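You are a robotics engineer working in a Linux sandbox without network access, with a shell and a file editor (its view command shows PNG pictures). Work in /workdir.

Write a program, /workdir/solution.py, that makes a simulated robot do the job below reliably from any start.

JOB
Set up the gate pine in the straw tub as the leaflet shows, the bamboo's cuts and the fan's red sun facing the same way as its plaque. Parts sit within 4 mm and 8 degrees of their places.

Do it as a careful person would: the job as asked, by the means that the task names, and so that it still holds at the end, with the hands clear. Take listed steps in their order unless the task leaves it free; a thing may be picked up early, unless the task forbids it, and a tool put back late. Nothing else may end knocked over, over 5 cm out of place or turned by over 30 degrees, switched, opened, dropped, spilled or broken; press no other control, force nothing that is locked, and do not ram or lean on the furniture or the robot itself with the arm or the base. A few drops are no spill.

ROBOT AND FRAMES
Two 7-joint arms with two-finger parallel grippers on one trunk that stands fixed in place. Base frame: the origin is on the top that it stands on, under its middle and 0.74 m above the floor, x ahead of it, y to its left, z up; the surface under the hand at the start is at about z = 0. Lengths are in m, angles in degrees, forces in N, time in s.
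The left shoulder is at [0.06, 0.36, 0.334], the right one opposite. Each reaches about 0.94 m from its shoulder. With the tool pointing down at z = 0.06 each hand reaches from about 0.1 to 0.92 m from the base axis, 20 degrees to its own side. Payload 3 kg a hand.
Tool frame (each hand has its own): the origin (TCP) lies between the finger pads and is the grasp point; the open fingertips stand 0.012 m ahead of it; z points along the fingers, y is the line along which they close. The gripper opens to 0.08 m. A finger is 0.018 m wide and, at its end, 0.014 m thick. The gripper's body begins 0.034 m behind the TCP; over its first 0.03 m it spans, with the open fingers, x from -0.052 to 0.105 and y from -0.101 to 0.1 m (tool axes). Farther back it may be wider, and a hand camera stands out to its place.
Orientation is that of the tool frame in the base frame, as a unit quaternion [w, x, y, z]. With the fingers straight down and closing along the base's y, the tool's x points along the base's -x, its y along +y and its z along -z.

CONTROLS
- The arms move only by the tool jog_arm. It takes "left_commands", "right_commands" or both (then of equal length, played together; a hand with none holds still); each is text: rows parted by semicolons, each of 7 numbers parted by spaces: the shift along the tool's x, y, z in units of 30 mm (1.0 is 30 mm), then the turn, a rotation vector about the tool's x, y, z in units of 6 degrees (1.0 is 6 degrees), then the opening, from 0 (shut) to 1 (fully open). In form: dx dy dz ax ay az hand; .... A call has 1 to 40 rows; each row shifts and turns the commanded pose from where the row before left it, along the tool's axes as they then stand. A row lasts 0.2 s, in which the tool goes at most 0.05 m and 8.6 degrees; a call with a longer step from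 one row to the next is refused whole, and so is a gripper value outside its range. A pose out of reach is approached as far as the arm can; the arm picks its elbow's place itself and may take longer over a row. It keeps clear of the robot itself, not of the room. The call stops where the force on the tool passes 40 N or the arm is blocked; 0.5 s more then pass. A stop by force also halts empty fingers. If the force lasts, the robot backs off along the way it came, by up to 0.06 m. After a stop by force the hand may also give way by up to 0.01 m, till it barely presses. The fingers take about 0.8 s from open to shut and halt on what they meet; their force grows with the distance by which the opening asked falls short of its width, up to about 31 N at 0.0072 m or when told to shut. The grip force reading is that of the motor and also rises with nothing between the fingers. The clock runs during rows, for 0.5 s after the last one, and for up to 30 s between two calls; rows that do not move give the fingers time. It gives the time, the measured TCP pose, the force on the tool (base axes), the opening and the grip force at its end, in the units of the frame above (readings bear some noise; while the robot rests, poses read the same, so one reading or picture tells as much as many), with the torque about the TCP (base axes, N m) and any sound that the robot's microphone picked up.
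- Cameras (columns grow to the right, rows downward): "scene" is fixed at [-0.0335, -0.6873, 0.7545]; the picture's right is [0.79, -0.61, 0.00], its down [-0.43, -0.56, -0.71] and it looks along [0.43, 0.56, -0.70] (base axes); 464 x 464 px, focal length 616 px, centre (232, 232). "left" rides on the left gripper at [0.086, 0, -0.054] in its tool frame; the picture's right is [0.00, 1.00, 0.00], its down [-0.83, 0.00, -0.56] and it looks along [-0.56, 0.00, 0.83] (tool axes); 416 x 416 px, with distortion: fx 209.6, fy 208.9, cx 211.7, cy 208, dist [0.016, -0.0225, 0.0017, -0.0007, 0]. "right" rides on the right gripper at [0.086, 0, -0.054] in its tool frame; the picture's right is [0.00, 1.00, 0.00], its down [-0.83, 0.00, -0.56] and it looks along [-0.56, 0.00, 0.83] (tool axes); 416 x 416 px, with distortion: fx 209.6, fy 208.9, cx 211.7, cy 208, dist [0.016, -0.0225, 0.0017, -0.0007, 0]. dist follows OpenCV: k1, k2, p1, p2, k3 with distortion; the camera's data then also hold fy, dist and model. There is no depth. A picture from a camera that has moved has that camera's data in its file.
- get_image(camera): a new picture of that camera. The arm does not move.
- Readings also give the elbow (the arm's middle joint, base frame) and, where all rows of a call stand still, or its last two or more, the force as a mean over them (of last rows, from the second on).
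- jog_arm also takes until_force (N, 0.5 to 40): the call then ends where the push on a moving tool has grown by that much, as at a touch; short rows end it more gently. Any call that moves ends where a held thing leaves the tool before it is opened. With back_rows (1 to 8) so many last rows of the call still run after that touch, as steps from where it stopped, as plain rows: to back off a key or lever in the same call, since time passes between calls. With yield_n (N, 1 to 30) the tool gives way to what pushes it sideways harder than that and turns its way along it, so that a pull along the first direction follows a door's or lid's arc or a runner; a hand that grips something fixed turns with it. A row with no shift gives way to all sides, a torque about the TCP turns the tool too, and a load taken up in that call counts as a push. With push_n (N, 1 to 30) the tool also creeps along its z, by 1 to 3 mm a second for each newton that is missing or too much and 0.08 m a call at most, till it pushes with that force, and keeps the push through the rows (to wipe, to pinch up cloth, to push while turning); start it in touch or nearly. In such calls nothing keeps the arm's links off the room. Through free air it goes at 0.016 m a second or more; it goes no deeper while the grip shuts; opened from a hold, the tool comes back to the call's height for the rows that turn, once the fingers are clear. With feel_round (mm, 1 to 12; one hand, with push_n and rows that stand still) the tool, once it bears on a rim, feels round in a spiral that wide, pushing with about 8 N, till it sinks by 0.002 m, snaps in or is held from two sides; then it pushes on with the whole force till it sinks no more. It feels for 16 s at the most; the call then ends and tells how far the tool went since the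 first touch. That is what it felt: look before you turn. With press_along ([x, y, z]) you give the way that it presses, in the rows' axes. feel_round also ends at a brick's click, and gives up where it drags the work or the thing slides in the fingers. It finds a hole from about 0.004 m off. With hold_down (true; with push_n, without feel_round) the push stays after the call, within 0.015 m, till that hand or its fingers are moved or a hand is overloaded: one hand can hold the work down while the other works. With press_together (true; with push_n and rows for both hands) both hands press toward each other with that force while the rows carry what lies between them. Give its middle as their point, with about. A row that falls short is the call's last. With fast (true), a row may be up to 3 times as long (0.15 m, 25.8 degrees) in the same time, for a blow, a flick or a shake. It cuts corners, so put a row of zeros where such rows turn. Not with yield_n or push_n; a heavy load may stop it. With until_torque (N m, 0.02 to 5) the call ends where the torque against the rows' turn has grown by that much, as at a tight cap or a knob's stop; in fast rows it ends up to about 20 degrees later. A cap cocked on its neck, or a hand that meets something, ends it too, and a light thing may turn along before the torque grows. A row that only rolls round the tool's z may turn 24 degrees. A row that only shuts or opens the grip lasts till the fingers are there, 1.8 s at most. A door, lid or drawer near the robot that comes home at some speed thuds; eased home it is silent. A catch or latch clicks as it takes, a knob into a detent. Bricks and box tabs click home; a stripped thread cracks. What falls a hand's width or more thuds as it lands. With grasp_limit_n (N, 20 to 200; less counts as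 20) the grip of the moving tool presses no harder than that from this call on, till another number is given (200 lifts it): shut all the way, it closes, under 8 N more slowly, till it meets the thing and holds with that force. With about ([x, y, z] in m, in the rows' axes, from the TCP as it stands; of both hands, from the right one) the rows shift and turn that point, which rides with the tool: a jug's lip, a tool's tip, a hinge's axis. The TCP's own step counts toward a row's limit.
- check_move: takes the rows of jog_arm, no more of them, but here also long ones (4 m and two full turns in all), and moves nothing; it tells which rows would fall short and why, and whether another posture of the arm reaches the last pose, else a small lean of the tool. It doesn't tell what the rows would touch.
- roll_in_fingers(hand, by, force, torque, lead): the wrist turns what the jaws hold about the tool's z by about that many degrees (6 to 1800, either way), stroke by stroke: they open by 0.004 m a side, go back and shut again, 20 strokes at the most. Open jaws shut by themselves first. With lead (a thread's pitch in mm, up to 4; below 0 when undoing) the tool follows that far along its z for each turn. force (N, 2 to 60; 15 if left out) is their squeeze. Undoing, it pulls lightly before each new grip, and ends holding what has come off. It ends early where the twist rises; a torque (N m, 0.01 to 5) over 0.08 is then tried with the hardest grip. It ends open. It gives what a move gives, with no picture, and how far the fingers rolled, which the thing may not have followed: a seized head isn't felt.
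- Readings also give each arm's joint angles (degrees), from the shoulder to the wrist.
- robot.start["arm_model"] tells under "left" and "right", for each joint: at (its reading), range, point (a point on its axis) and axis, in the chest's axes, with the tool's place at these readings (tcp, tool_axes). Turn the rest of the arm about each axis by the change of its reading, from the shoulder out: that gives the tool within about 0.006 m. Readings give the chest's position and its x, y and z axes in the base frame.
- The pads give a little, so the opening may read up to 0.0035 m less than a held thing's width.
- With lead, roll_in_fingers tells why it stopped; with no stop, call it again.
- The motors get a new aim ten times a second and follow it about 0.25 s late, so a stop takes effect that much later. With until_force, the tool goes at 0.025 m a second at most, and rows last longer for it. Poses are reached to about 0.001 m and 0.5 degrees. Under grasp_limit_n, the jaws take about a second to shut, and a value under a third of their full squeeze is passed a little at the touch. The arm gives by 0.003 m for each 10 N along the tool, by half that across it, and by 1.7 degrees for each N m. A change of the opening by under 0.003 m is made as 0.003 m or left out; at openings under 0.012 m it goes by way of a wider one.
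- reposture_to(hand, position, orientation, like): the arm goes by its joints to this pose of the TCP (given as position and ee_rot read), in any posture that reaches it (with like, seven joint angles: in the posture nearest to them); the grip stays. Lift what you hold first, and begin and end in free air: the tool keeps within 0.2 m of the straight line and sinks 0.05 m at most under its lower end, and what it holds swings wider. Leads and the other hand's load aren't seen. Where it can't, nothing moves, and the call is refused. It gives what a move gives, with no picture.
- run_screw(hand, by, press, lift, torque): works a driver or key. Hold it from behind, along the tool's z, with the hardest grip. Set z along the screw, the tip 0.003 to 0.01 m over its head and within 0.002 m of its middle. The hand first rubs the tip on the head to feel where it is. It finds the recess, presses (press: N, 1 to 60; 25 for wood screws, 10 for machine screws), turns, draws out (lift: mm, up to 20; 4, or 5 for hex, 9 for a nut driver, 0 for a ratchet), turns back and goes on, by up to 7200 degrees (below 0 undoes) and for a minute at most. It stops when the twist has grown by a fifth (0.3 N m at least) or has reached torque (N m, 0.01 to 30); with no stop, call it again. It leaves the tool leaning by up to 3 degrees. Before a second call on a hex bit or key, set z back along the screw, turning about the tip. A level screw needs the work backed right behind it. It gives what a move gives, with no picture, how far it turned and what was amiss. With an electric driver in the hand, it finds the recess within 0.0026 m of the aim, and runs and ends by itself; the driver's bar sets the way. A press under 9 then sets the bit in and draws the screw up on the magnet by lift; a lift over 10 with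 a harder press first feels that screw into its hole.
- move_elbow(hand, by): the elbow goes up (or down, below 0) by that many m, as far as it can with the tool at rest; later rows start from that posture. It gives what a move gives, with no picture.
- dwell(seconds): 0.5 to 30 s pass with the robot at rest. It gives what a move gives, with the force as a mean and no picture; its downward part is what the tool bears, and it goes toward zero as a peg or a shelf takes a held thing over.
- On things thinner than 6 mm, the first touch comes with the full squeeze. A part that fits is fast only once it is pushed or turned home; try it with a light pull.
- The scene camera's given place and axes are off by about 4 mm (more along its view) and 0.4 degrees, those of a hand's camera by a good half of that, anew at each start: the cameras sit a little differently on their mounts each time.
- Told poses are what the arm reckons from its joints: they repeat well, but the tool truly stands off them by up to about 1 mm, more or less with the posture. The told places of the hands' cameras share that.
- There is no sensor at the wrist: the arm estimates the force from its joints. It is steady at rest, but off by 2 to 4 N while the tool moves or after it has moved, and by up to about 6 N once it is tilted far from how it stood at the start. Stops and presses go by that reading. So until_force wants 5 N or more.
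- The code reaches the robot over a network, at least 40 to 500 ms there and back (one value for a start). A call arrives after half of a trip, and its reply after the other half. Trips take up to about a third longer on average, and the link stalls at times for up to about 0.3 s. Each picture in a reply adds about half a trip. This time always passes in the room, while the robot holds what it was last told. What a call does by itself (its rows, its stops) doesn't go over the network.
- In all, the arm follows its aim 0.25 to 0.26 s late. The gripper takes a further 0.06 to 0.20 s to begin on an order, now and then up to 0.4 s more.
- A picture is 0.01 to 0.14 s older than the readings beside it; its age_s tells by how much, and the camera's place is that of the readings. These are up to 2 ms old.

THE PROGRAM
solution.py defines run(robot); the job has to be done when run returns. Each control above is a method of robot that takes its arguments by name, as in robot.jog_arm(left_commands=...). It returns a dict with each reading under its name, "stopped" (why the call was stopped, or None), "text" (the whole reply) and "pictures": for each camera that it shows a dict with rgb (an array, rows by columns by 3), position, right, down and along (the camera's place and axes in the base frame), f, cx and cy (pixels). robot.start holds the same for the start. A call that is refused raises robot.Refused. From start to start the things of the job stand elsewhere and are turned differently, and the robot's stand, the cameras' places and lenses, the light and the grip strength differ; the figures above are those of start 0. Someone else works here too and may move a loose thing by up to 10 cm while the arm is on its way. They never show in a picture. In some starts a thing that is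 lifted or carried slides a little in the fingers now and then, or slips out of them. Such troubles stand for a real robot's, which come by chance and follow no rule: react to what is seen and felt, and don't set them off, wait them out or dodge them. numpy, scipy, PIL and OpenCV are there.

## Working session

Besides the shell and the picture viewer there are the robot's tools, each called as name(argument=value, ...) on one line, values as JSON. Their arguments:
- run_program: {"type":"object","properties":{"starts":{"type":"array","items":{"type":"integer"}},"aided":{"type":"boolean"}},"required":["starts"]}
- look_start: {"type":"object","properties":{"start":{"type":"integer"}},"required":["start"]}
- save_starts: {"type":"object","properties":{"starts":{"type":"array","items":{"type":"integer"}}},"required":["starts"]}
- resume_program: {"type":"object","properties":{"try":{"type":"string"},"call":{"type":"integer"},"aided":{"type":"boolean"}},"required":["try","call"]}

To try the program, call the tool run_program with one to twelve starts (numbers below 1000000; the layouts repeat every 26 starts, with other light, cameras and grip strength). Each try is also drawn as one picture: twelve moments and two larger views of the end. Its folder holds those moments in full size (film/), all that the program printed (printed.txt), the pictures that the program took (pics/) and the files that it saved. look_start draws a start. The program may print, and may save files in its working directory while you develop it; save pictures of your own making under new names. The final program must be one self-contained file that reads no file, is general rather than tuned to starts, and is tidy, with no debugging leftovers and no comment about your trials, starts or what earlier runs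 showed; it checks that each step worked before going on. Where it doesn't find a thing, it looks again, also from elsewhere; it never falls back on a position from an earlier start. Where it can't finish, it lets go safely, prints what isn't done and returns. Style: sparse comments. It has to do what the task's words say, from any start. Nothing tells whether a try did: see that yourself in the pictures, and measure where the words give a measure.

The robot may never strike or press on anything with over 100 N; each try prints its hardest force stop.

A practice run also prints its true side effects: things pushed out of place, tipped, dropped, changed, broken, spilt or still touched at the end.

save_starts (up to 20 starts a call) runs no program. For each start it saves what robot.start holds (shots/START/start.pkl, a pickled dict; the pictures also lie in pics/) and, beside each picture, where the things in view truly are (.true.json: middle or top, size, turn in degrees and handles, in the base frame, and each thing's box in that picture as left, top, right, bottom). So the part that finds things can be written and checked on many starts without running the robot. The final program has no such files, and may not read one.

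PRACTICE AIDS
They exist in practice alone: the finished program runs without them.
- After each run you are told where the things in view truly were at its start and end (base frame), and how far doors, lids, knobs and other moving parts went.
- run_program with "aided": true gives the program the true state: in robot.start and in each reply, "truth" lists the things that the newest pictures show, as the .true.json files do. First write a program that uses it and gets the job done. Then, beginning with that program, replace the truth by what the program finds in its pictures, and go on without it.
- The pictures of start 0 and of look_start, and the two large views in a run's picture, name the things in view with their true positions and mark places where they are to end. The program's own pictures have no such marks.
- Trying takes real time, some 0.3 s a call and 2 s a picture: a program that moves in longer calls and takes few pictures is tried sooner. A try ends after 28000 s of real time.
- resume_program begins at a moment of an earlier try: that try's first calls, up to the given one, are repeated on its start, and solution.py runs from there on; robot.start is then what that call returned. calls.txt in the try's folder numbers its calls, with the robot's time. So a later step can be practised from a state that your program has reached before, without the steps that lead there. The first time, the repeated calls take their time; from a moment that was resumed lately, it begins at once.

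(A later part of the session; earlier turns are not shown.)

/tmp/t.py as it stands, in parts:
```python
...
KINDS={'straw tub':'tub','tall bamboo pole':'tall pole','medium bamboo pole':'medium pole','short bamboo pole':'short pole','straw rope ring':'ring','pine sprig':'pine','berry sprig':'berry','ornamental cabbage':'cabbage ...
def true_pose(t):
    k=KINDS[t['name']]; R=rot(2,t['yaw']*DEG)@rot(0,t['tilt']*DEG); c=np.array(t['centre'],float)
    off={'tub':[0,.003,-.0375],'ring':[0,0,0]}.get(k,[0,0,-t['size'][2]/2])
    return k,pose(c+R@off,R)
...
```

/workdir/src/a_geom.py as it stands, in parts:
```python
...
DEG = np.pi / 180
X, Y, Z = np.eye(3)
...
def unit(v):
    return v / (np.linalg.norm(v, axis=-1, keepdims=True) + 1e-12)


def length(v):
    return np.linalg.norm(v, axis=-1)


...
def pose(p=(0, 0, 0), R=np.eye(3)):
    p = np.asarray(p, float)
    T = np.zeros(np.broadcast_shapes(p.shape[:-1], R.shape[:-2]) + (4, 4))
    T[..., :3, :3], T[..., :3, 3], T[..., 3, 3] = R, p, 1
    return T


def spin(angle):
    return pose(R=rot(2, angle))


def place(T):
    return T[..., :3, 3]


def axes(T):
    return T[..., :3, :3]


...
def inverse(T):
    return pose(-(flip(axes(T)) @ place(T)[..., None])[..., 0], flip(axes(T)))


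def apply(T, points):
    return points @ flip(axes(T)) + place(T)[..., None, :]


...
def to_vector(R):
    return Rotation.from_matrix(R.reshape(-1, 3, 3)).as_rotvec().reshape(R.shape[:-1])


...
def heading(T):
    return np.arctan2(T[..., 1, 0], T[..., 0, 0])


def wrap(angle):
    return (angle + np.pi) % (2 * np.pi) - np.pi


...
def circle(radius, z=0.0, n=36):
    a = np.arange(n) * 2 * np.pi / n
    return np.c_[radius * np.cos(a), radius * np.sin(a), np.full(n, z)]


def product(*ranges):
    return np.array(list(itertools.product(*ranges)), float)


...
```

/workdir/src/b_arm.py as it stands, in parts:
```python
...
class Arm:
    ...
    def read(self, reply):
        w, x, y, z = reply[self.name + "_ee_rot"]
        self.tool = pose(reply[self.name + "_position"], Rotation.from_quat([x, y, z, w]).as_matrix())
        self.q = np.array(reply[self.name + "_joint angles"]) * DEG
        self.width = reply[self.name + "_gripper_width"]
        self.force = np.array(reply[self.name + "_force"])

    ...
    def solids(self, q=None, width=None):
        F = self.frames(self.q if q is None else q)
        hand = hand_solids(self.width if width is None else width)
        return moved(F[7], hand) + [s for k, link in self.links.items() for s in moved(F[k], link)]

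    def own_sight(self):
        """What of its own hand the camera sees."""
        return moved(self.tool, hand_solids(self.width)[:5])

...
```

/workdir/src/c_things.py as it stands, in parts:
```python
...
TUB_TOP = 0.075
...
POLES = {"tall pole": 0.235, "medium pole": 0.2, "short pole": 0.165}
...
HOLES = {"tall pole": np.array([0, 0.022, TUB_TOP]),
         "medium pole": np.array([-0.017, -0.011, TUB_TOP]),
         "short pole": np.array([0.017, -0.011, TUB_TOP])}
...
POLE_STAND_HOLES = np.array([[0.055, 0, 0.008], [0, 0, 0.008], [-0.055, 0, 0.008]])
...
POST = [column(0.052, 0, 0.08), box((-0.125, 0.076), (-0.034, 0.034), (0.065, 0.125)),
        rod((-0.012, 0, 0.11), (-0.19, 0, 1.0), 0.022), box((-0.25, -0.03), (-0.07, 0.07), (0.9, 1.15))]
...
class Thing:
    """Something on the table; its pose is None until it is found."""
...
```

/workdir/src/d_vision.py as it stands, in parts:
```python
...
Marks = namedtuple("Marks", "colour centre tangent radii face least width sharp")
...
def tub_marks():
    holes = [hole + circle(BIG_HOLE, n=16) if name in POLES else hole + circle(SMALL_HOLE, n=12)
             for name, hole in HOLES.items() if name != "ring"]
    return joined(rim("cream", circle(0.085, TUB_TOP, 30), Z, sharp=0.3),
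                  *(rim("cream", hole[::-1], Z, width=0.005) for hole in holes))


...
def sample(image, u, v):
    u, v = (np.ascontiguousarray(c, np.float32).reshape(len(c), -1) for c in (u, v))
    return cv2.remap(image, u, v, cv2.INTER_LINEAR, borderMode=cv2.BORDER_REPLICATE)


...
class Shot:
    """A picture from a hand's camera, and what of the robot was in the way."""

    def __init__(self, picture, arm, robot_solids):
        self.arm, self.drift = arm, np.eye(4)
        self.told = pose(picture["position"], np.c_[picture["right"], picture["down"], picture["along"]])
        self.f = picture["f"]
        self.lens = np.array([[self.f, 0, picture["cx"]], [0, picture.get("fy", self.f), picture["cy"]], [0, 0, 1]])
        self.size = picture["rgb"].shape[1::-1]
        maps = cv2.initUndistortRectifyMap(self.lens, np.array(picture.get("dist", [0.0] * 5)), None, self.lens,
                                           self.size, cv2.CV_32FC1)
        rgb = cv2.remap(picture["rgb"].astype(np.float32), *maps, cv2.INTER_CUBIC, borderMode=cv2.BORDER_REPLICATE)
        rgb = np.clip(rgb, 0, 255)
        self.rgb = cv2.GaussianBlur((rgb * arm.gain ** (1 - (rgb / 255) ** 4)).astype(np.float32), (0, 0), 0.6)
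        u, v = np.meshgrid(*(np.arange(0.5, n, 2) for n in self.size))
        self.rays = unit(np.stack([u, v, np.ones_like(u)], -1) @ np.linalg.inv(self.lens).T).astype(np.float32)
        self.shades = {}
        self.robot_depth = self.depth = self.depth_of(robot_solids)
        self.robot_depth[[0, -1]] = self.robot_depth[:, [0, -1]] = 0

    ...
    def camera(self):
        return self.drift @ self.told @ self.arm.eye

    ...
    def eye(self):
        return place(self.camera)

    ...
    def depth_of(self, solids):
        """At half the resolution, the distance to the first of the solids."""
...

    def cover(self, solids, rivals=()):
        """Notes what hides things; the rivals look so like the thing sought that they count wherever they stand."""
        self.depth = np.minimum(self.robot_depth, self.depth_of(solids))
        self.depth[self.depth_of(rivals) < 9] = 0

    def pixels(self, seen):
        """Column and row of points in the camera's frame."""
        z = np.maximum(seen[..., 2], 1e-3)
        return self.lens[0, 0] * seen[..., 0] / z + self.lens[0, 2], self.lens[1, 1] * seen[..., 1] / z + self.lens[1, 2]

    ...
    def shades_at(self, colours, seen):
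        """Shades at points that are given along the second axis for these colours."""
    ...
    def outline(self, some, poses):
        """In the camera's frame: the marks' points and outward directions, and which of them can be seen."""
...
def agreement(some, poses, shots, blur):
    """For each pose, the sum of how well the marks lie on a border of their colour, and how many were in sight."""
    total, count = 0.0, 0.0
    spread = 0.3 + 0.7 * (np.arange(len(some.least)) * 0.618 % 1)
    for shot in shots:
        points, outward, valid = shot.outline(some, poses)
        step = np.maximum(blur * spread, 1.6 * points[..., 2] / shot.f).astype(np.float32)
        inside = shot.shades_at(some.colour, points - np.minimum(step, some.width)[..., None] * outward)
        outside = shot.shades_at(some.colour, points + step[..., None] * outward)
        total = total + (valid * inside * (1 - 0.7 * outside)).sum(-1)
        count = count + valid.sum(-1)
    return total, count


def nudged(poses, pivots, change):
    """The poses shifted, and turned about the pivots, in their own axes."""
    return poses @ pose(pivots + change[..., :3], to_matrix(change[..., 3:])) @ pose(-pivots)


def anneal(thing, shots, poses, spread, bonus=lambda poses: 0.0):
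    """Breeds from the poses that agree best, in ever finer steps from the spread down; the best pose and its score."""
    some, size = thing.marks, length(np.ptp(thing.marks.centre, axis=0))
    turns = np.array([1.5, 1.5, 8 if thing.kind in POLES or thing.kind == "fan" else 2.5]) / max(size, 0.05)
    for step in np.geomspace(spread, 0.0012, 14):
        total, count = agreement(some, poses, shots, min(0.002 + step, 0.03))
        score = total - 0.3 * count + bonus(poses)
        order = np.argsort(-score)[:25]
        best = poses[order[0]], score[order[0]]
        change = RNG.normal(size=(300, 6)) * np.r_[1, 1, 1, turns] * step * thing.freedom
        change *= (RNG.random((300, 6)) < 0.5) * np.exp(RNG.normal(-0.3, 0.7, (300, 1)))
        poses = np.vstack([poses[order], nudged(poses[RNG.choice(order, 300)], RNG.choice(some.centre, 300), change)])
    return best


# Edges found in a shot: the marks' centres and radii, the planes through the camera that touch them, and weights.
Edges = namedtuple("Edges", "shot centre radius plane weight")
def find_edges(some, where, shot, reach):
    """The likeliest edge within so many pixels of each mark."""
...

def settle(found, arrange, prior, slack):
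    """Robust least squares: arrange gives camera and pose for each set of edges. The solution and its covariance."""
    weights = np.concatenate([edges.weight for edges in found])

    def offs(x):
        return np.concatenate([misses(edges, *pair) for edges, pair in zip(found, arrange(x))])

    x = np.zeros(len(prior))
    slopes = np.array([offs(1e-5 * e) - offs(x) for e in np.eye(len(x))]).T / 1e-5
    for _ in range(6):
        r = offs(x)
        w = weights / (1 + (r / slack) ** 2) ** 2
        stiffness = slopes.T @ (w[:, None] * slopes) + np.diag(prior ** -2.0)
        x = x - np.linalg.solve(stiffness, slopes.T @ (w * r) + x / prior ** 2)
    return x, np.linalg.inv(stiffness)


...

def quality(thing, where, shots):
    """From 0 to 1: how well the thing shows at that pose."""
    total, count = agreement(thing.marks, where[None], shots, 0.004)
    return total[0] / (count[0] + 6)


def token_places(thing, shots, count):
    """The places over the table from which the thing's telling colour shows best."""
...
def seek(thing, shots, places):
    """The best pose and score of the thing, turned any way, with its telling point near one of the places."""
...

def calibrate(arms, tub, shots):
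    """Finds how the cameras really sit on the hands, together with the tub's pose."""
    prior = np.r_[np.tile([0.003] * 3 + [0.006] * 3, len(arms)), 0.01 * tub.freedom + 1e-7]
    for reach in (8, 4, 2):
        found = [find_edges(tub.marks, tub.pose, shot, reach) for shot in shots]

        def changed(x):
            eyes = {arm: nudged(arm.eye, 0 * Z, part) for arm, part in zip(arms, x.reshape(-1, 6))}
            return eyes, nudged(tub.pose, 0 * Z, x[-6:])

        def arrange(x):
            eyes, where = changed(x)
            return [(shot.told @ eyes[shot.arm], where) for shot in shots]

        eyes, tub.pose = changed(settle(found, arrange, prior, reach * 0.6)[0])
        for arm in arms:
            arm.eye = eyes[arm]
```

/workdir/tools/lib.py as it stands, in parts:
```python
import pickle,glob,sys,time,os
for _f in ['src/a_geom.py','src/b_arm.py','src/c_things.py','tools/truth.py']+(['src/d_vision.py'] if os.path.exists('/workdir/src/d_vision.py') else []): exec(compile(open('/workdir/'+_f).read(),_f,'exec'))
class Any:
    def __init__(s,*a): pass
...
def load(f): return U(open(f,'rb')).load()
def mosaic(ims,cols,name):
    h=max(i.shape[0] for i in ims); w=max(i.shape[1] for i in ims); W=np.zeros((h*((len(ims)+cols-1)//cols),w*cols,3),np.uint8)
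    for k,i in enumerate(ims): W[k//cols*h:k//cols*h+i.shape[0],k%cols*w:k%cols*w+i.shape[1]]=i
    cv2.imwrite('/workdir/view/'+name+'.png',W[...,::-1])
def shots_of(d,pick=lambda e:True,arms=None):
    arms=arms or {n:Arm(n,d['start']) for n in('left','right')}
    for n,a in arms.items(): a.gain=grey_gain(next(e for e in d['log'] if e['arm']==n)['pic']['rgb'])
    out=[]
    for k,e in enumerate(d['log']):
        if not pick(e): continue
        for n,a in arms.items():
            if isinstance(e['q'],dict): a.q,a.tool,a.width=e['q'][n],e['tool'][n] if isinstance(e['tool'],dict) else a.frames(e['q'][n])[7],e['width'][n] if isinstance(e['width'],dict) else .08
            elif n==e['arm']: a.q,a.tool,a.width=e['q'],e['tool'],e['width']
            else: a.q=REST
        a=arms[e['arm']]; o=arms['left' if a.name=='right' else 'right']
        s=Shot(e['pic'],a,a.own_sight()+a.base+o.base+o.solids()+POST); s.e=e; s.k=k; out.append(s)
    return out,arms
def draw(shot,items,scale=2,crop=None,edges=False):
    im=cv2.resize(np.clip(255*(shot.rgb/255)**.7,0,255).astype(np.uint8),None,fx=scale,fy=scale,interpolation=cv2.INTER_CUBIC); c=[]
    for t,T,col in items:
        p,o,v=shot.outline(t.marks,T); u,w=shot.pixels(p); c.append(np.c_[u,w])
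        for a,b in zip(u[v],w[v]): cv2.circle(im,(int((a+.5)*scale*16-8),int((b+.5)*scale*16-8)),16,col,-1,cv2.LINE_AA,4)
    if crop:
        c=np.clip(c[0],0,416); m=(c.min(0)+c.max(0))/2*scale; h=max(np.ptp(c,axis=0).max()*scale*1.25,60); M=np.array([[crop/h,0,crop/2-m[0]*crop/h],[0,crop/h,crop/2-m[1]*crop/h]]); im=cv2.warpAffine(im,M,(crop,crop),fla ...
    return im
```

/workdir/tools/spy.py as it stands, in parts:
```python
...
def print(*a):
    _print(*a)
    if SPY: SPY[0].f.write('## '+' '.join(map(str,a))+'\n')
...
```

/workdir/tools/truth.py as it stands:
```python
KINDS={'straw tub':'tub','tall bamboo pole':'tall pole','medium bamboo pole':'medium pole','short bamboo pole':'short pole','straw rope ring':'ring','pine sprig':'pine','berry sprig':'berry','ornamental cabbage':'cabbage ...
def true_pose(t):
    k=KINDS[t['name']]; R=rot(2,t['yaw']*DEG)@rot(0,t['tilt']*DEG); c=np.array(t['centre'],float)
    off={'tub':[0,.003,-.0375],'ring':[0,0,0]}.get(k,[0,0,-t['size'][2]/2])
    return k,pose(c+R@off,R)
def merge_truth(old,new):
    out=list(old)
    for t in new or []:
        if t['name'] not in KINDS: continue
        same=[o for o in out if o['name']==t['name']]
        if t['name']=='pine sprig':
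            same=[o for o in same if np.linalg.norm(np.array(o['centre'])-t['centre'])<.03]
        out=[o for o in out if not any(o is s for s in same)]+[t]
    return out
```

View /workdir/view/a.png

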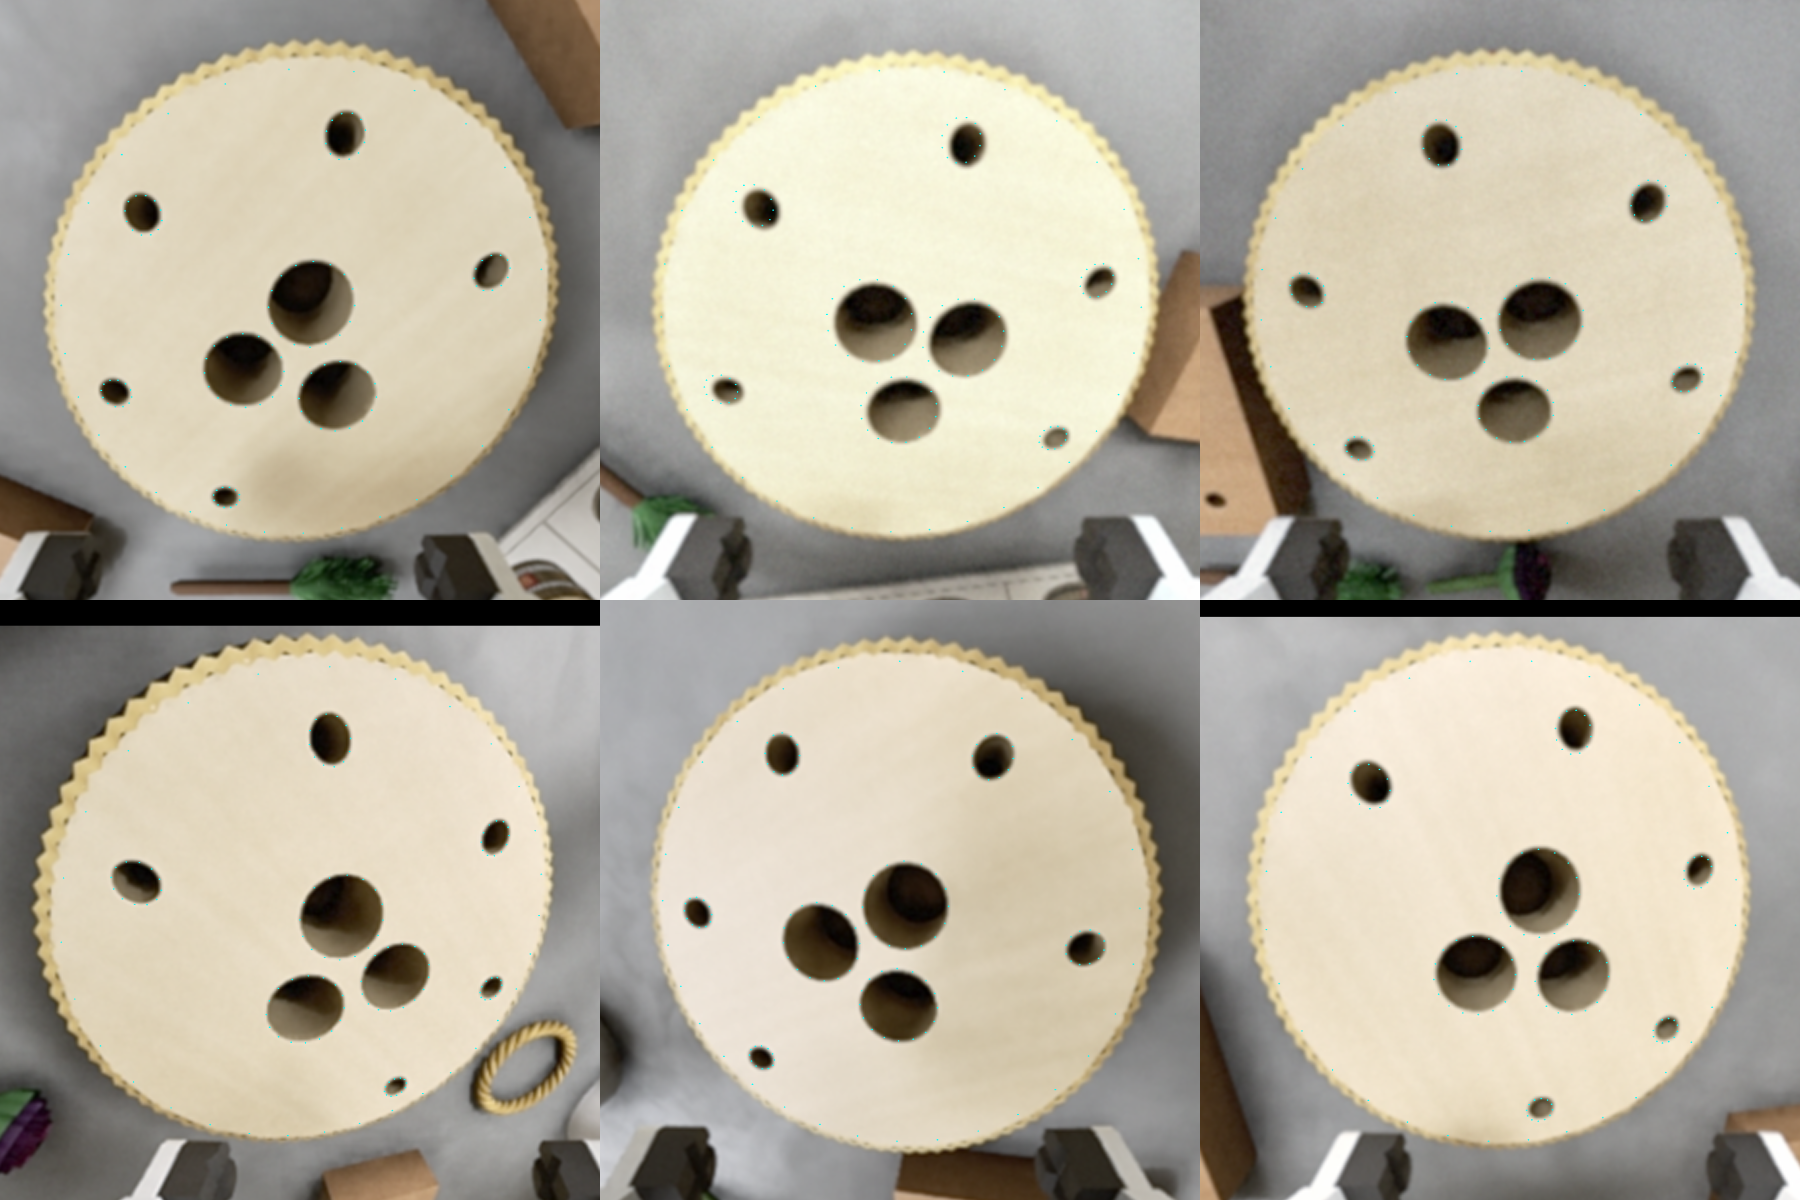

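```bash
cd /workdir && python3 - <<'E'
p='/workdir/src/d_vision.py'; s=open(p).read()
a=s.index('def settle('); b=s.index('def quality(')
s=s[:a]+'''def adjust(things, shots, reaches=(5, 3, 2), arms=()):
    """Puts the things' outlines on their edges. Each shot may have drifted a little, and the cameras of the given arms
    may sit differently on their hands. Gives the covariance of each thing's pose, in its own axes."""
    priors = [np.repeat([0.005, 0.08], 3) * thing.freedom + 1e-7 for thing in things]
    priors += [np.repeat([0.0005, 0.0015], 3)] * len(shots) + [np.repeat([0.003, 0.005], 3)] * len(arms)
    block = {key: slice(6 * k, 6 * k + 6) for k, key in enumerate([*things, *shots, *arms])}
    prior = np.concatenate(priors)
    for reach in reaches:
        rows, offs, weights = [], [], []
        for thing, shot in itertools.product(things, shots):
            centres, radii, planes, weight = find_edges(thing, shot, reach)
            T = inverse(shot.camera) @ thing.pose
            seen, turned = apply(T, centres), planes @ axes(T)
            row = np.zeros((len(seen), len(prior)))
            row[:, block[thing]] = np.c_[turned, np.cross(centres, turned)]
            for key in {shot, shot.arm} & set(block):
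                row[:, block[key]] = -np.c_[planes, np.cross(seen, planes)]
            scale = shot.f / length(seen)
            rows.append(scale[:, None] * row)
            offs.append(scale * ((seen * planes).sum(-1) + radii))
            weights.append(weight)
        J, offs, weights = map(np.concatenate, (rows, offs, weights))
        past = np.zeros(len(prior))
        for key, T in [(shot, shot.drift) for shot in shots] + [(arm, arm.eye) for arm in arms]:
            past[block[key]] = np.r_[place(T), to_vector(axes(T))]
        x = np.zeros(len(prior))
        for _ in range(8):
            w = 3 * weights / (1 + ((offs + J @ x) / (0.6 * reach)) ** 2) ** 2
            doubt = np.linalg.inv(J.T @ (w[:, None] * J) + np.diag(prior ** -2.0))
            x = -doubt @ (J.T @ (w * offs) + past / prior ** 2)
        for keys, name in ((things, "pose"), (shots, "drift"), (arms, "eye")):
            for key in keys:
                setattr(key, name, nudged(getattr(key, name), 0 * Z, x[block[key]]))
    return [doubt[block[thing], block[thing]] for thing in things]


'''+s[b:]
a=s.index('# Edges found in a shot'); b=s.index('def adjust(')
s=s[:a]+'''def find_edges(thing, shot, reach):
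    """The likeliest edge within so many pixels of each mark: the marks' centres and radii, the normals of the planes
    through the camera and the edges, and weights."""
    shot.look_for(thing)
    points, outward, valid = shot.outline(thing.marks, thing.pose)
    some, points, outward = Marks(*(v[valid] for v in thing.marks)), points[valid], outward[valid]
    if not valid.any():
        return points, np.zeros(0), points, np.zeros(0)
    offsets = np.arange(-reach - 2, reach + 2.1, 0.5)
    pixel = length(points) / shot.f
    line = points + offsets[:, None, None] * pixel[:, None] * outward
    tone, shade = sample(shot.rgb, *shot.pixels(line)), shot.shades_at(some.colour, line)
    slope = length(tone[4:] - tone[:-4])
    before, here, after = slope[1:-3], slope[2:-2], slope[3:-1]
    merit = (here >= before) * (here >= after) * here / (here + 14 + 0.15 * tone[4:-4].mean(-1))
    merit *= (0.1 + np.maximum(shade[:-8], shade[1:-7])) * (1 - 0.6 * shade[8:])
    best = (merit * np.exp(-(offsets[4:-4, None] / reach) ** 2 / 2)).argmax(0), np.arange(len(points))
    bend = np.maximum(2 * here[best] - before[best] - after[best], 1e-6)
    offset = offsets[4:-4][best[0]] + np.clip((after[best] - before[best]) / bend / 4, -0.25, 0.25)
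    sight = unit(points + (offset * pixel)[:, None] * outward)
    planes = unit(outward - (outward * sight).sum(-1, keepdims=True) * sight)
    radii = ((points - apply(inverse(shot.camera) @ thing.pose, some.centre)) * outward).sum(-1)
    return some.centre, radii, planes, some.sharp * merit[best]


'''+s[b:]
s=s[:s.index('def calibrate(')]
s=s.replace('''def quality(thing, where, shots):
    """From 0 to 1: how well the thing shows at that pose."""
    total, count = agreement(thing.marks, where[None], shots, 0.004)
''','''def quality(thing, shots):
    """From 0 to 1: how well the thing shows where it is taken to be."""
    for shot in shots:
        shot.look_for(thing)
    total, count = agreement(thing.marks, thing.pose[None], shots, 0.004)
''')
s=s.replace("return self.drift @ self.told @ self.arm.eye","return self.told @ self.arm.eye @ self.drift")
s=s.replace('''    def __init__(self, picture, arm, robot_solids):
        self.arm, self.drift = arm, np.eye(4)
''','''    def __init__(self, picture, arm, robot_solids, things):
        self.arm, self.things, self.drift = arm, things, np.eye(4)
''').replace("        self.shades = {}\n","        self.shades, self.depths = {}, {}\n")
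a=s.index('    def cover('); b=s.index('    def pixels(')
s=s[:a]+'''    def look_for(self, thing, alone=False):
        """Notes what hides the thing. Alone, it is also taken as hidden wherever a thing of its colour stands."""
        self.depth = self.robot_depth
        for other in self.things:
            if other is thing or other.pose is None or other.lost or other.kind == "corner":
                continue
            if other not in self.depths or abs(self.depths[other][0] - other.pose).max() > 0.002:
                self.depths[other] = other.pose, self.depth_of(other.solids())
            depth = self.depths[other][1]
            alike = alone and other.colour == thing.colour
            self.depth = np.minimum(self.depth, np.where(depth < 9, 0, depth) if alike else depth)

'''+s[b:]
s=s.replace('''    for step in np.geomspace(spread''','''    for shot in shots:
        shot.look_for(thing, alone=True)
    for step in np.geomspace(spread''')
s=s.replace('''    for shot in shots:
        seen = apply(''','''    for shot in shots:
        shot.look_for(thing, alone=True)
        seen = apply(''')
s=s.replace("circle(0.085, TUB_TOP, 30), Z, sharp=0.3","circle(0.089, TUB_TOP, 30), Z, sharp=0.1")
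open(p,'w').write(s)
p='/workdir/tools/lib.py'; s=open(p).read()
s=s.replace("def shots_of(d,pick=lambda e:True,arms=None):","def shots_of(d,pick=lambda e:True,arms=None,things=()):").replace("+POST); s.e","+POST,things); s.e").replace("        p,o,v=shot.outline","        shot.look_for(t); p,o,v=shot.outline")
s+='''def resid(t,s,reach=2):
    c,r,pl,w=find_edges(t,s,reach); seen=apply(inverse(s.camera)@t.pose,c); return c,((seen*pl).sum(-1)+r)*1000,w
DATA=[f for f in sorted(glob.glob('/workdir/runs/01[24]*/data.pkl'))+sorted(glob.glob('/workdir/runs/009*/data.pkl')) if f.split('/')[-2] not in('009_start50','009_start51')]
'''
open(p,'w').write(s)
E
cat > /tmp/t2.py <<'E'
exec(open('/workdir/tools/lib.py').read())
R=[]
for f in DATA:
    d=load(f); S,arms=shots_of(d,lambda e:e['tag'][:3] in('sur','cal','tub'))
    T=[true_pose(x)[1] for x in S[-1].e['truth'] if x['name']=='straw tub'][0]; tub=Thing('tub',T)
    adjust([tub],S,(8,4,2,2),list(arms.values())); D=inverse(T)@tub.pose
    r=[]
    for s in S[6:]:
        c,m,w=resid(tub,s); r.append(np.sqrt((m[w>.3]**2).mean())); R+=[(*a[:2],b) for a,b,k in zip(c,m,w) if k>.03]
    print(f.split('/')[-2],np.round(np.r_[place(D)[:2]*1000,heading(D)/DEG],1),[np.round(np.r_[place(a.eye)*1000,to_vector(axes(a.eye))/DEG],1).tolist() for a in arms.values()],np.round(r,2),np.round([length(place(s.drift))*1000 for s in S[6:]],1))
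R=np.array(R)
for n,h in list(HOLES.items()):
    r=length(R[:,:2]-h[:2]); k=r<(.0155 if n in POLES else .007) if n!='ring' else r>.08
    u=unit(R[k,:2]-h[:2]); x=np.linalg.lstsq(np.c_[u,np.ones(k.sum())],R[k,2]*(1 if n!='ring' else -1),rcond=None); print(n,k.sum(),x[0].round(2),np.sqrt(x[1]/k.sum()).round(2))
E
python3 /tmp/t2.py
```

```text
012_start56 [ 0.1 -0.7  0. ] [[-0.6, -2.6, -3.1, -0.1, 0.1, -0.2], [-0.4, 0.6, 0.9, -0.0, -0.1, -0.1]] [0.31 0.29 0.26 0.52 0.47 0.46] [0.8 0.9 0.9 1.  0.8 1. ]
014_start52 [ 0.2 -1.2 -0.2] [[0.7, 0.6, -3.1, -0.3, 0.0, 0.1], [-0.1, -0.0, -4.3, -0.0, 0.1, 0.2]] [0.43 0.44 0.39 0.28 0.23 0.24] [0.7 0.8 0.6 0.4 0.7 0.6]
014_start53 [0.7 0.3 0.3] [[-1.5, -1.4, 1.0, -0.4, -0.0, -0.1], [-2.0, 1.0, -7.2, -0.4, 0.0, 0.2]] [0.28 0.28 0.3  0.37 0.4  0.47] [0.4 0.5 0.9 0.8 0.8 0.4]
014_start59 [-0.6  0.3  0. ] [[0.2, -0.1, 0.5, -0.2, 0.0, -0.3], [-0.1, 2.0, 2.2, -0.2, 0.1, 0.0]] [0.51 0.42 0.48 0.21 0.19 0.2 ] [1.4 0.5 0.6 1.1 1.2 0.3]
014_start64 [-0.5  0.8  0.1] [[1.9, -4.9, 3.7, -0.1, 0.0, -0.3], [1.7, -0.3, -4.9, -0.2, -0.2, -0.1]] [0.43 0.39 0.39 0.34 0.32 0.34] [1.4 1.1 1.1 1.3 1.  0.4]
009_start30 [ 0.7  0.8 -0.1] [[-1.0, -1.7, 4.1, -0.0, 0.2, 0.1], [-0.7, 0.7, -2.0, -0.1, 0.0, 0.2]] [0.5  0.53 0.5  0.45 0.41 0.37] [1.1 0.5 1.  1.3 0.5 0.7]
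009_start33 [-0.6  0.6  0.1] [[-1.9, -1.0, 2.2, 0.1, 0.0, 0.2], [0.2, -0.2, -6.6, -0.4, 0.1, -0.2]] [0.73 0.75 0.65 0.37 0.39 0.4 ] [0.6 0.8 0.8 0.8 0.9 0.3]
009_start35 [ 0.5 -2.2 -0.3] [[0.7, 0.6, 3.0, -0.2, -0.0, -0.0], [-1.6, 1.4, -5.0, -0.1, 0.2, -0.0]] [0.36 0.33 0.3  0.45 0.4  0.45] [0.6 0.4 0.5 0.5 0.2 0.7]
009_start37 [ 0.6  0.1 -0.2] [[4.6, 0.5, 0.2, -0.2, 0.1, 0.1], [1.7, 1.8, -6.0, -0.1, 0.3, 0.2]] [0.35 0.33 0.3  0.42 0.36 0.36] [1.  0.6 1.  1.2 0.5 0.7]
009_start39 [-0.7 -0.  -0.4] [[2.2, 1.1, -3.0, -0.2, -0.1, -0.1], [-0.2, -0.1, -1.2, -0.1, 0.1, -0.0]] [0.36 0.35 0.31 0.32 0.26 0.3 ] [0.3 0.6 0.9 0.5 0.4 0.4]
009_start42 [ 0.7  0.2 -0.2] [[3.4, 1.1, 1.9, 0.1, -0.2, -0.1], [0.3, 1.7, -3.5, -0.1, 0.1, 0.0]] [0.32 0.31 0.26 0.33 0.31 0.29] [1.1 0.8 0.6 1.  0.4 0.7]
009_start46 [-1.   0.5 -0. ] [[0.2, -0.1, 5.8, 0.5, -0.7, 0.9], [-0.6, 2.6, -0.7, -0.1, 0.2, -0.1]] [0.79 1.23 0.99 0.49 0.41 0.43] [0.2 0.2 0.5 0.1 0.3 0.4]
009_start49 [-0.1 -0.4 -0.4] [[1.8, 0.2, 0.1, -0.3, 0.1, 0.0], [-1.8, -0.7, 0.3, 0.1, 0.2, 0.3]] [0.45 0.44 0.45 0.42 0.48 0.51] [0.5 0.4 0.4 0.6 0.4 0.4]
tall pole 1240 [ 0.02  0.07 -0.3 ] [0.25]
medium pole 1245 [-0.03 -0.05 -0.3 ] [0.27]
short pole 1239 [ 0.07 -0.04 -0.3 ] [0.25]
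left pine 902 [-0.14  0.03 -0.3 ] [0.27]
right pine 927 [ 0.21  0.02 -0.35] [0.3]
fan 927 [ 0.15 -0.15 -0.35] [0.29]
cabbage 908 [ 0.02 -0.2  -0.37] [0.26]
berry 920 [-0.08 -0.14 -0.32] [0.28]
ring 1922 [ 0.12 -0.43  0.14] [0.92]
```

```bash
cd /workdir && cat >> tools/lib.py <<'E'
def tip(t): return apply(t.pose,np.array([0*Z,t.token]))
def err_vs(t,truth):
    """centre error (mm), tilt error, yaw error"""
    best=None
    for x in truth:
        if KINDS.get(x['name'])!=t.kind: continue
        k,T=true_pose(x)
        if t.loose:
            half=0 if k=='ring' else x['size'][2]/2; e=apply(t.pose,half*Z[None])[0]-x['centre']; tl=np.arccos(np.clip(t.pose[2,2],-1,1))/DEG-x['tilt']
            if k=='ring': tl=np.arccos(min(abs(t.pose[2,2]),1))/DEG-min(x['tilt'],180-x['tilt'])
        else: e=place(t.pose)-place(T); tl=0
        yw=0 if t.round or k in('pot','twine') else wrap(heading(t.pose)-x['yaw']*DEG)/DEG
        if 'stand' in k: yw=(yw+90)%180-90
        if best is None or length(e)<length(best[0])/1000: best=(e*1000,tl,yw)
    return best
E
cat > /tmp/t4.py <<'E'
exec(open('/workdir/tools/lib.py').read())
ims=[]
for f in DATA[int(sys.argv[1])::2]:
    d=load(f); things=[]; S,arms=shots_of(d,lambda e:e['tag'][:3] in('sur','cal','tub'),things=things); truth=S[5].e['truth']; t0=time.time()
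    tub=Thing('tub',[true_pose(x)[1] for x in S[-1].e['truth'] if x['name']=='straw tub'][0]); adjust([tub],S[6:],(8,4,2,2),list(arms.values()))
    sv=S[:6]
    for n,a in arms.items(): a.read(d['start'])
    for n,a in arms.items():
        o=arms['left' if n=='right' else 'right']; sv.append(Shot(d['start']['pictures'][n],a,a.own_sight()+a.base+o.base+o.solids()+POST,things))
    out=[]
    for kind in ['tub','leaflet','corner','sprig stand','pole stand','pot','twine','tall pole','medium pole','short pole','fan','ring','berry','cabbage','pine','pine']:
        t=Thing(kind)
        if kind in POLES:
            st=[x for x in things if x.kind=='pole stand'][0]
            T,sc=anneal(t,sv,(st.pose@pose(POLE_STAND_HOLES)[:,None]@spin(np.arange(0,360,15)*DEG)).reshape(-1,4,4),.003)
        elif kind=='corner': T,sc=anneal(t,sv,pose(product(np.arange(.6,.9,.01),np.arange(.5,.95,.01),[0])),.006)
        else: T,sc=seek(t,sv,token_places(t,sv,4))
        if T is None: out.append(f'{kind}: NONE'); continue
        t.pose=T; adjust([t],sv); things.append(t); e=err_vs(t,truth); q=quality(t,sv)
        if kind=='corner': out.append(f'corner {place(t.pose)[:2].round(3)} {heading(t.pose)/DEG:.1f} q{q:.2f}')
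        else: out.append(f"{kind} s{sc:.0f} q{q:.2f} "+('?' if e is None else f"{length(e[0]):.0f}/{e[1]:.0f}/{e[2]:.0f}"+('!!!' if length(e[0])>8 or abs(e[1])>8 or abs(e[2])>10 else '')))
    print(f.split('/')[-2],'%.0fs'%(time.time()-t0),'; '.join(out),flush=True)
E
export OMP_NUM_THREADS=1 OPENBLAS_NUM_THREADS=1; python3 /tmp/t4.py 0 > /tmp/o0 2>&1 & python3 /tmp/t4.py 1 > /tmp/o1 2>&1; wait; cat /tmp/o0 /tmp/o1
```

```text
012_start56 32s tub s303 q0.74 1/0/-0; leaflet s104 q0.87 1/0/-0; corner [0.798 0.689] 0.0 q0.62; sprig stand s59 q0.72 1/0/-0; pole stand s37 q0.59 1/0/1; pot s22 q0.64 2/0/0; twine s13 q0.64 7/0/0; tall pole s44 q0.46 3/1/1; medium pole s63 q0.55 3/1/-0; short pole s48 q0.55 3/2/6; fan s16 q0.23 522/104/91!!!; ring s170 q0.79 2/1/0; berry s33 q0.46 52/38/0!!!; cabbage s96 q0.74 1/-1/0; pine s122 q0.76 1/0/0; pine s71 q0.59 2/3/0
014_start53 32s tub s290 q0.75 1/0/0; leaflet s104 q0.84 2/0/-0; corner [0.801 0.788] -0.0 q0.67; sprig stand s76 q0.77 1/0/-0; pole stand s45 q0.64 1/0/-0; pot s19 q0.64 5/0/0; twine s15 q0.55 ?; tall pole s73 q0.66 1/0/-3; medium pole s94 q0.67 1/0/2; short pole s26 q0.51 1/1/-2; fan s30 q0.53 321/74/-173!!!; ring s189 q0.90 2/1/0; berry s143 q0.90 1/-1/0; cabbage s86 q0.59 4/-1/0; pine s128 q0.80 1/1/0; pine s97 q0.78 2/1/0
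014_start64 30s tub s318 q0.78 1/0/-0; leaflet s108 q0.85 3/0/-0; corner [0.801 0.693] -0.0 q0.79; sprig stand s54 q0.68 2/0/-0; pole stand s35 q0.58 1/0/-0; pot s10 q0.56 ?; twine s14 q0.64 11/0/0!!!; tall pole s29 q0.36 3/1/6; medium pole s41 q0.49 5/3/-6; short pole s33 q0.44 2/2/7; fan s38 q0.51 4/1/-180!!!; ring s215 q0.72 4/11/0!!!; berry s112 q0.77 4/0/0; cabbage s13 q0.34 465/2/0!!!; pine s133 q0.75 4/1/0; pine s75 q0.67 2/1/0
009_start33 30s tub s271 q0.71 1/0/0; leaflet s103 q0.84 2/0/-0; corner [0.8   0.581] 0.0 q0.63; sprig stand s67 q0.72 1/0/0; pole stand s35 q0.63 1/0/0; pot s12 q0.58 6/0/0; twine s19 q0.55 8/0/0!!!; tall pole s32 q0.42 56/1/-137!!!; medium pole s25 q0.52 60/1/23!!!; short pole s30 q0.61 5/3/13!!!; fan s18 q0.36 4/1/0; ring s152 q0.81 3/1/0; berry s57 q0.55 1/-0/0; cabbage s125 q0.73 2/-1/0; pine s95 q0.73 3/3/0; pine s85 q0.58 6/1/0
009_start37 32s tub s311 q0.82 1/0/-0; leaflet s118 q0.88 2/0/-0; corner [0.801 0.688] -0.2 q0.79; sprig stand s71 q0.74 1/0/-0; pole stand s39 q0.57 1/0/-0; pot s19 q0.59 5/0/0; twine s15 q0.54 9/0/0!!!; tall pole s62 q0.53 2/0/1; medium pole s79 q0.61 1/1/-0; short pole s60 q0.62 2/2/5; fan s11 q0.29 631/94/82!!!; ring s166 q0.83 1/4/0; berry s132 q0.84 1/1/0; cabbage s98 q0.67 2/-1/0; pine s184 q0.83 1/0/0; pine s82 q0.73 2/3/0
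009_start42 31s tub s377 q0.89 1/0/-0; leaflet s112 q0.85 2/0/0; corner [0.802 0.584] -0.3 q0.73; sprig stand s58 q0.73 2/0/-0; pole stand s50 q0.64 1/0/0; pot s22 q0.57 4/0/0; twine s12 q0.52 11/0/0!!!; tall pole s63 q0.48 2/0/3; medium pole s77 q0.65 1/1/-0; short pole s41 q0.53 4/2/-1; fan s40 q0.53 3/0/-180!!!; ring s196 q0.86 3/8/0; berry s111 q0.88 3/2/0; cabbage s39 q0.45 287/5/0!!!; pine s141 q0.82 2/0/0; pine s107 q0.73 2/-0/0
009_start49 29s tub s373 q0.81 1/0/-0; leaflet s113 q0.91 2/0/0; corner [0.799 0.788] -0.1 q0.78; sprig stand s75 q0.74 1/0/0; pole stand s38 q0.63 1/0/-0; pot s16 q0.53 4/0/0; twine s18 q0.51 ?; tall pole s57 q0.54 3/1/4; medium pole s48 q0.55 3/2/-0; short pole s31 q0.64 1/1/6; fan s25 q0.39 7/3/0; ring s203 q0.81 2/1/0; berry s149 q0.82 1/0/0; cabbage s130 q0.78 2/1/0; pine s132 q0.72 3/-2/0; pine s72 q0.61 1/0/0
014_start52 32s tub s374 q0.82 2/0/-0; leaflet s118 q0.88 2/0/0; corner [0.8   0.689] -0.1 q0.69; sprig stand s66 q0.73 1/0/-0; pole stand s45 q0.66 0/0/0; pot s18 q0.63 3/0/0; twine s14 q0.63 8/0/0; tall pole s53 q0.49 2/0/4; medium pole s54 q0.52 4/3/0; short pole s49 q0.55 2/1/6; fan s28 q0.27 606/84/129!!!; ring s191 q0.85 3/6/0; berry s142 q0.88 1/1/0; cabbage s129 q0.73 3/-5/0; pine s157 q0.80 1/0/0; pine s103 q0.74 2/2/0
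014_start59 32s tub s330 q0.72 1/0/-0; leaflet s103 q0.82 2/0/-0; corner [0.802 0.793] -0.1 q0.71; sprig stand s65 q0.71 1/0/0; pole stand s34 q0.54 2/0/-0; pot s14 q0.54 ?; twine s16 q0.55 8/0/0!!!; tall pole s46 q0.52 6/1/-0; medium pole s54 q0.54 3/1/4; short pole s31 q0.50 4/2/4; fan s10 q0.33 616/71/-151!!!; ring s144 q0.83 3/1/0; berry s109 q0.76 3/0/0; cabbage s131 q0.75 1/-1/0; pine s125 q0.67 1/1/0; pine s99 q0.75 4/2/0
009_start30 30s tub s277 q0.81 1/0/-0; leaflet s118 q0.90 2/0/-0; corner [0.801 0.689] -0.2 q0.84; sprig stand s57 q0.70 1/0/-0; pole stand s32 q0.56 1/0/0; pot s12 q0.62 5/0/0; twine s14 q0.47 12/0/0!!!; tall pole s33 q0.43 3/0/3; medium pole s66 q0.57 3/0/-1; short pole s44 q0.52 4/2/6; fan s16 q0.26 449/115/-13!!!; ring s187 q0.81 1/9/0!!!; berry s30 q0.45 75/60/0!!!; cabbage s123 q0.81 2/-0/0; pine s176 q0.82 1/0/0; pine s96 q0.66 3/1/0
009_start35 31s tub s310 q0.84 3/0/-0; leaflet s77 q0.82 1/0/-0; corner [0.797 0.681] -0.1 q0.70; sprig stand s76 q0.76 3/0/0; pole stand s38 q0.68 1/0/-0; pot s15 q0.61 2/0/0; twine s24 q0.65 2/0/0; tall pole s48 q0.57 3/0/-0; medium pole s62 q0.68 1/2/3; short pole s42 q0.64 3/0/2; fan s71 q0.57 3/0/-179!!!; ring s200 q0.90 3/1/0; berry s149 q0.83 4/-1/0; cabbage s63 q0.56 3/-0/0; pine s131 q0.72 3/0/0; pine s71 q0.73 2/1/0
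009_start39 32s tub s213 q0.65 1/0/-111!!!; leaflet s120 q0.90 3/0/0; corner [0.799 0.689] -0.0 q0.85; sprig stand s62 q0.73 1/0/0; pole stand s51 q0.68 1/0/0; pot s16 q0.64 5/0/0; twine s11 q0.49 10/0/0!!!; tall pole s61 q0.55 1/0/0; medium pole s64 q0.58 1/1/2; short pole s39 q0.53 2/1/2; fan s41 q0.51 3/1/-179!!!; ring s189 q0.79 3/10/0!!!; berry s155 q0.92 1/0/0; cabbage s118 q0.72 1/-1/0; pine s145 q0.82 4/3/0; pine s95 q0.77 4/1/0
009_start46 30s tub s242 q0.80 2/0/0; leaflet s127 q0.88 1/0/-0; corner [0.747 0.531] 0.1 q0.58; sprig stand s47 q0.67 1/0/0; pole stand s42 q0.63 2/0/0; pot s16 q0.54 4/0/0; twine s12 q0.46 ?; tall pole s29 q0.40 5/1/3; medium pole s52 q0.49 5/0/-2; short pole s32 q0.46 12/1/11!!!; fan s24 q0.62 313/95/-150!!!; ring s123 q0.75 3/14/0!!!; berry s139 q0.85 5/-0/0; cabbage s105 q0.81 3/-0/0; pine s113 q0.77 3/0/0; pine s113 q0.83 4/0/0
```

```bash
cd /workdir && cat > /tmp/t5.py <<'E'
exec(open('/workdir/tools/lib.py').read())
ims=[]
for f,kind in (('009_start30','berry'),('014_start64','cabbage'),('009_start42','cabbage')):
    d=load(f'/workdir/runs/{f}/data.pkl'); S,arms=shots_of(d,lambda e:e['tag'][:3] in('sur',))
    x=[x for x in S[5].e['truth'] if KINDS[x['name']]==kind][0]; print(x)
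    for s in S:
        im=draw(s,[],1); u,v=s.pixels(apply(inverse(s.camera),np.array([x['centre']]))); cv2.circle(im,(int(u[0]),int(v[0])),35,(255,0,255),1); ims.append(cv2.resize(im,None,fx=.75,fy=.75,interpolation=cv2.INTER_AREA))
mosaic(ims,6,'a')
E
python3 /tmp/t5.py
```

```text
{'name': 'berry sprig', 'centre': [0.195, -0.393, 0.04], 'size': [0.036, 0.036, 0.122], 'yaw': -53.0, 'tilt': 52, 'foot_top_z': [-0.018, 0.097]}
{'name': 'ornamental cabbage', 'centre': [0.376, -0.423, 0.014], 'size': [0.044, 0.044, 0.096], 'yaw': -102.0, 'tilt': 77, 'foot_top_z': [-0.023, 0.051]}
{'name': 'ornamental cabbage', 'centre': [0.196, -0.261, 0.014], 'size': [0.044, 0.044, 0.096], 'yaw': -119.0, 'tilt': 77, 'foot_top_z': [-0.023, 0.051]}
```

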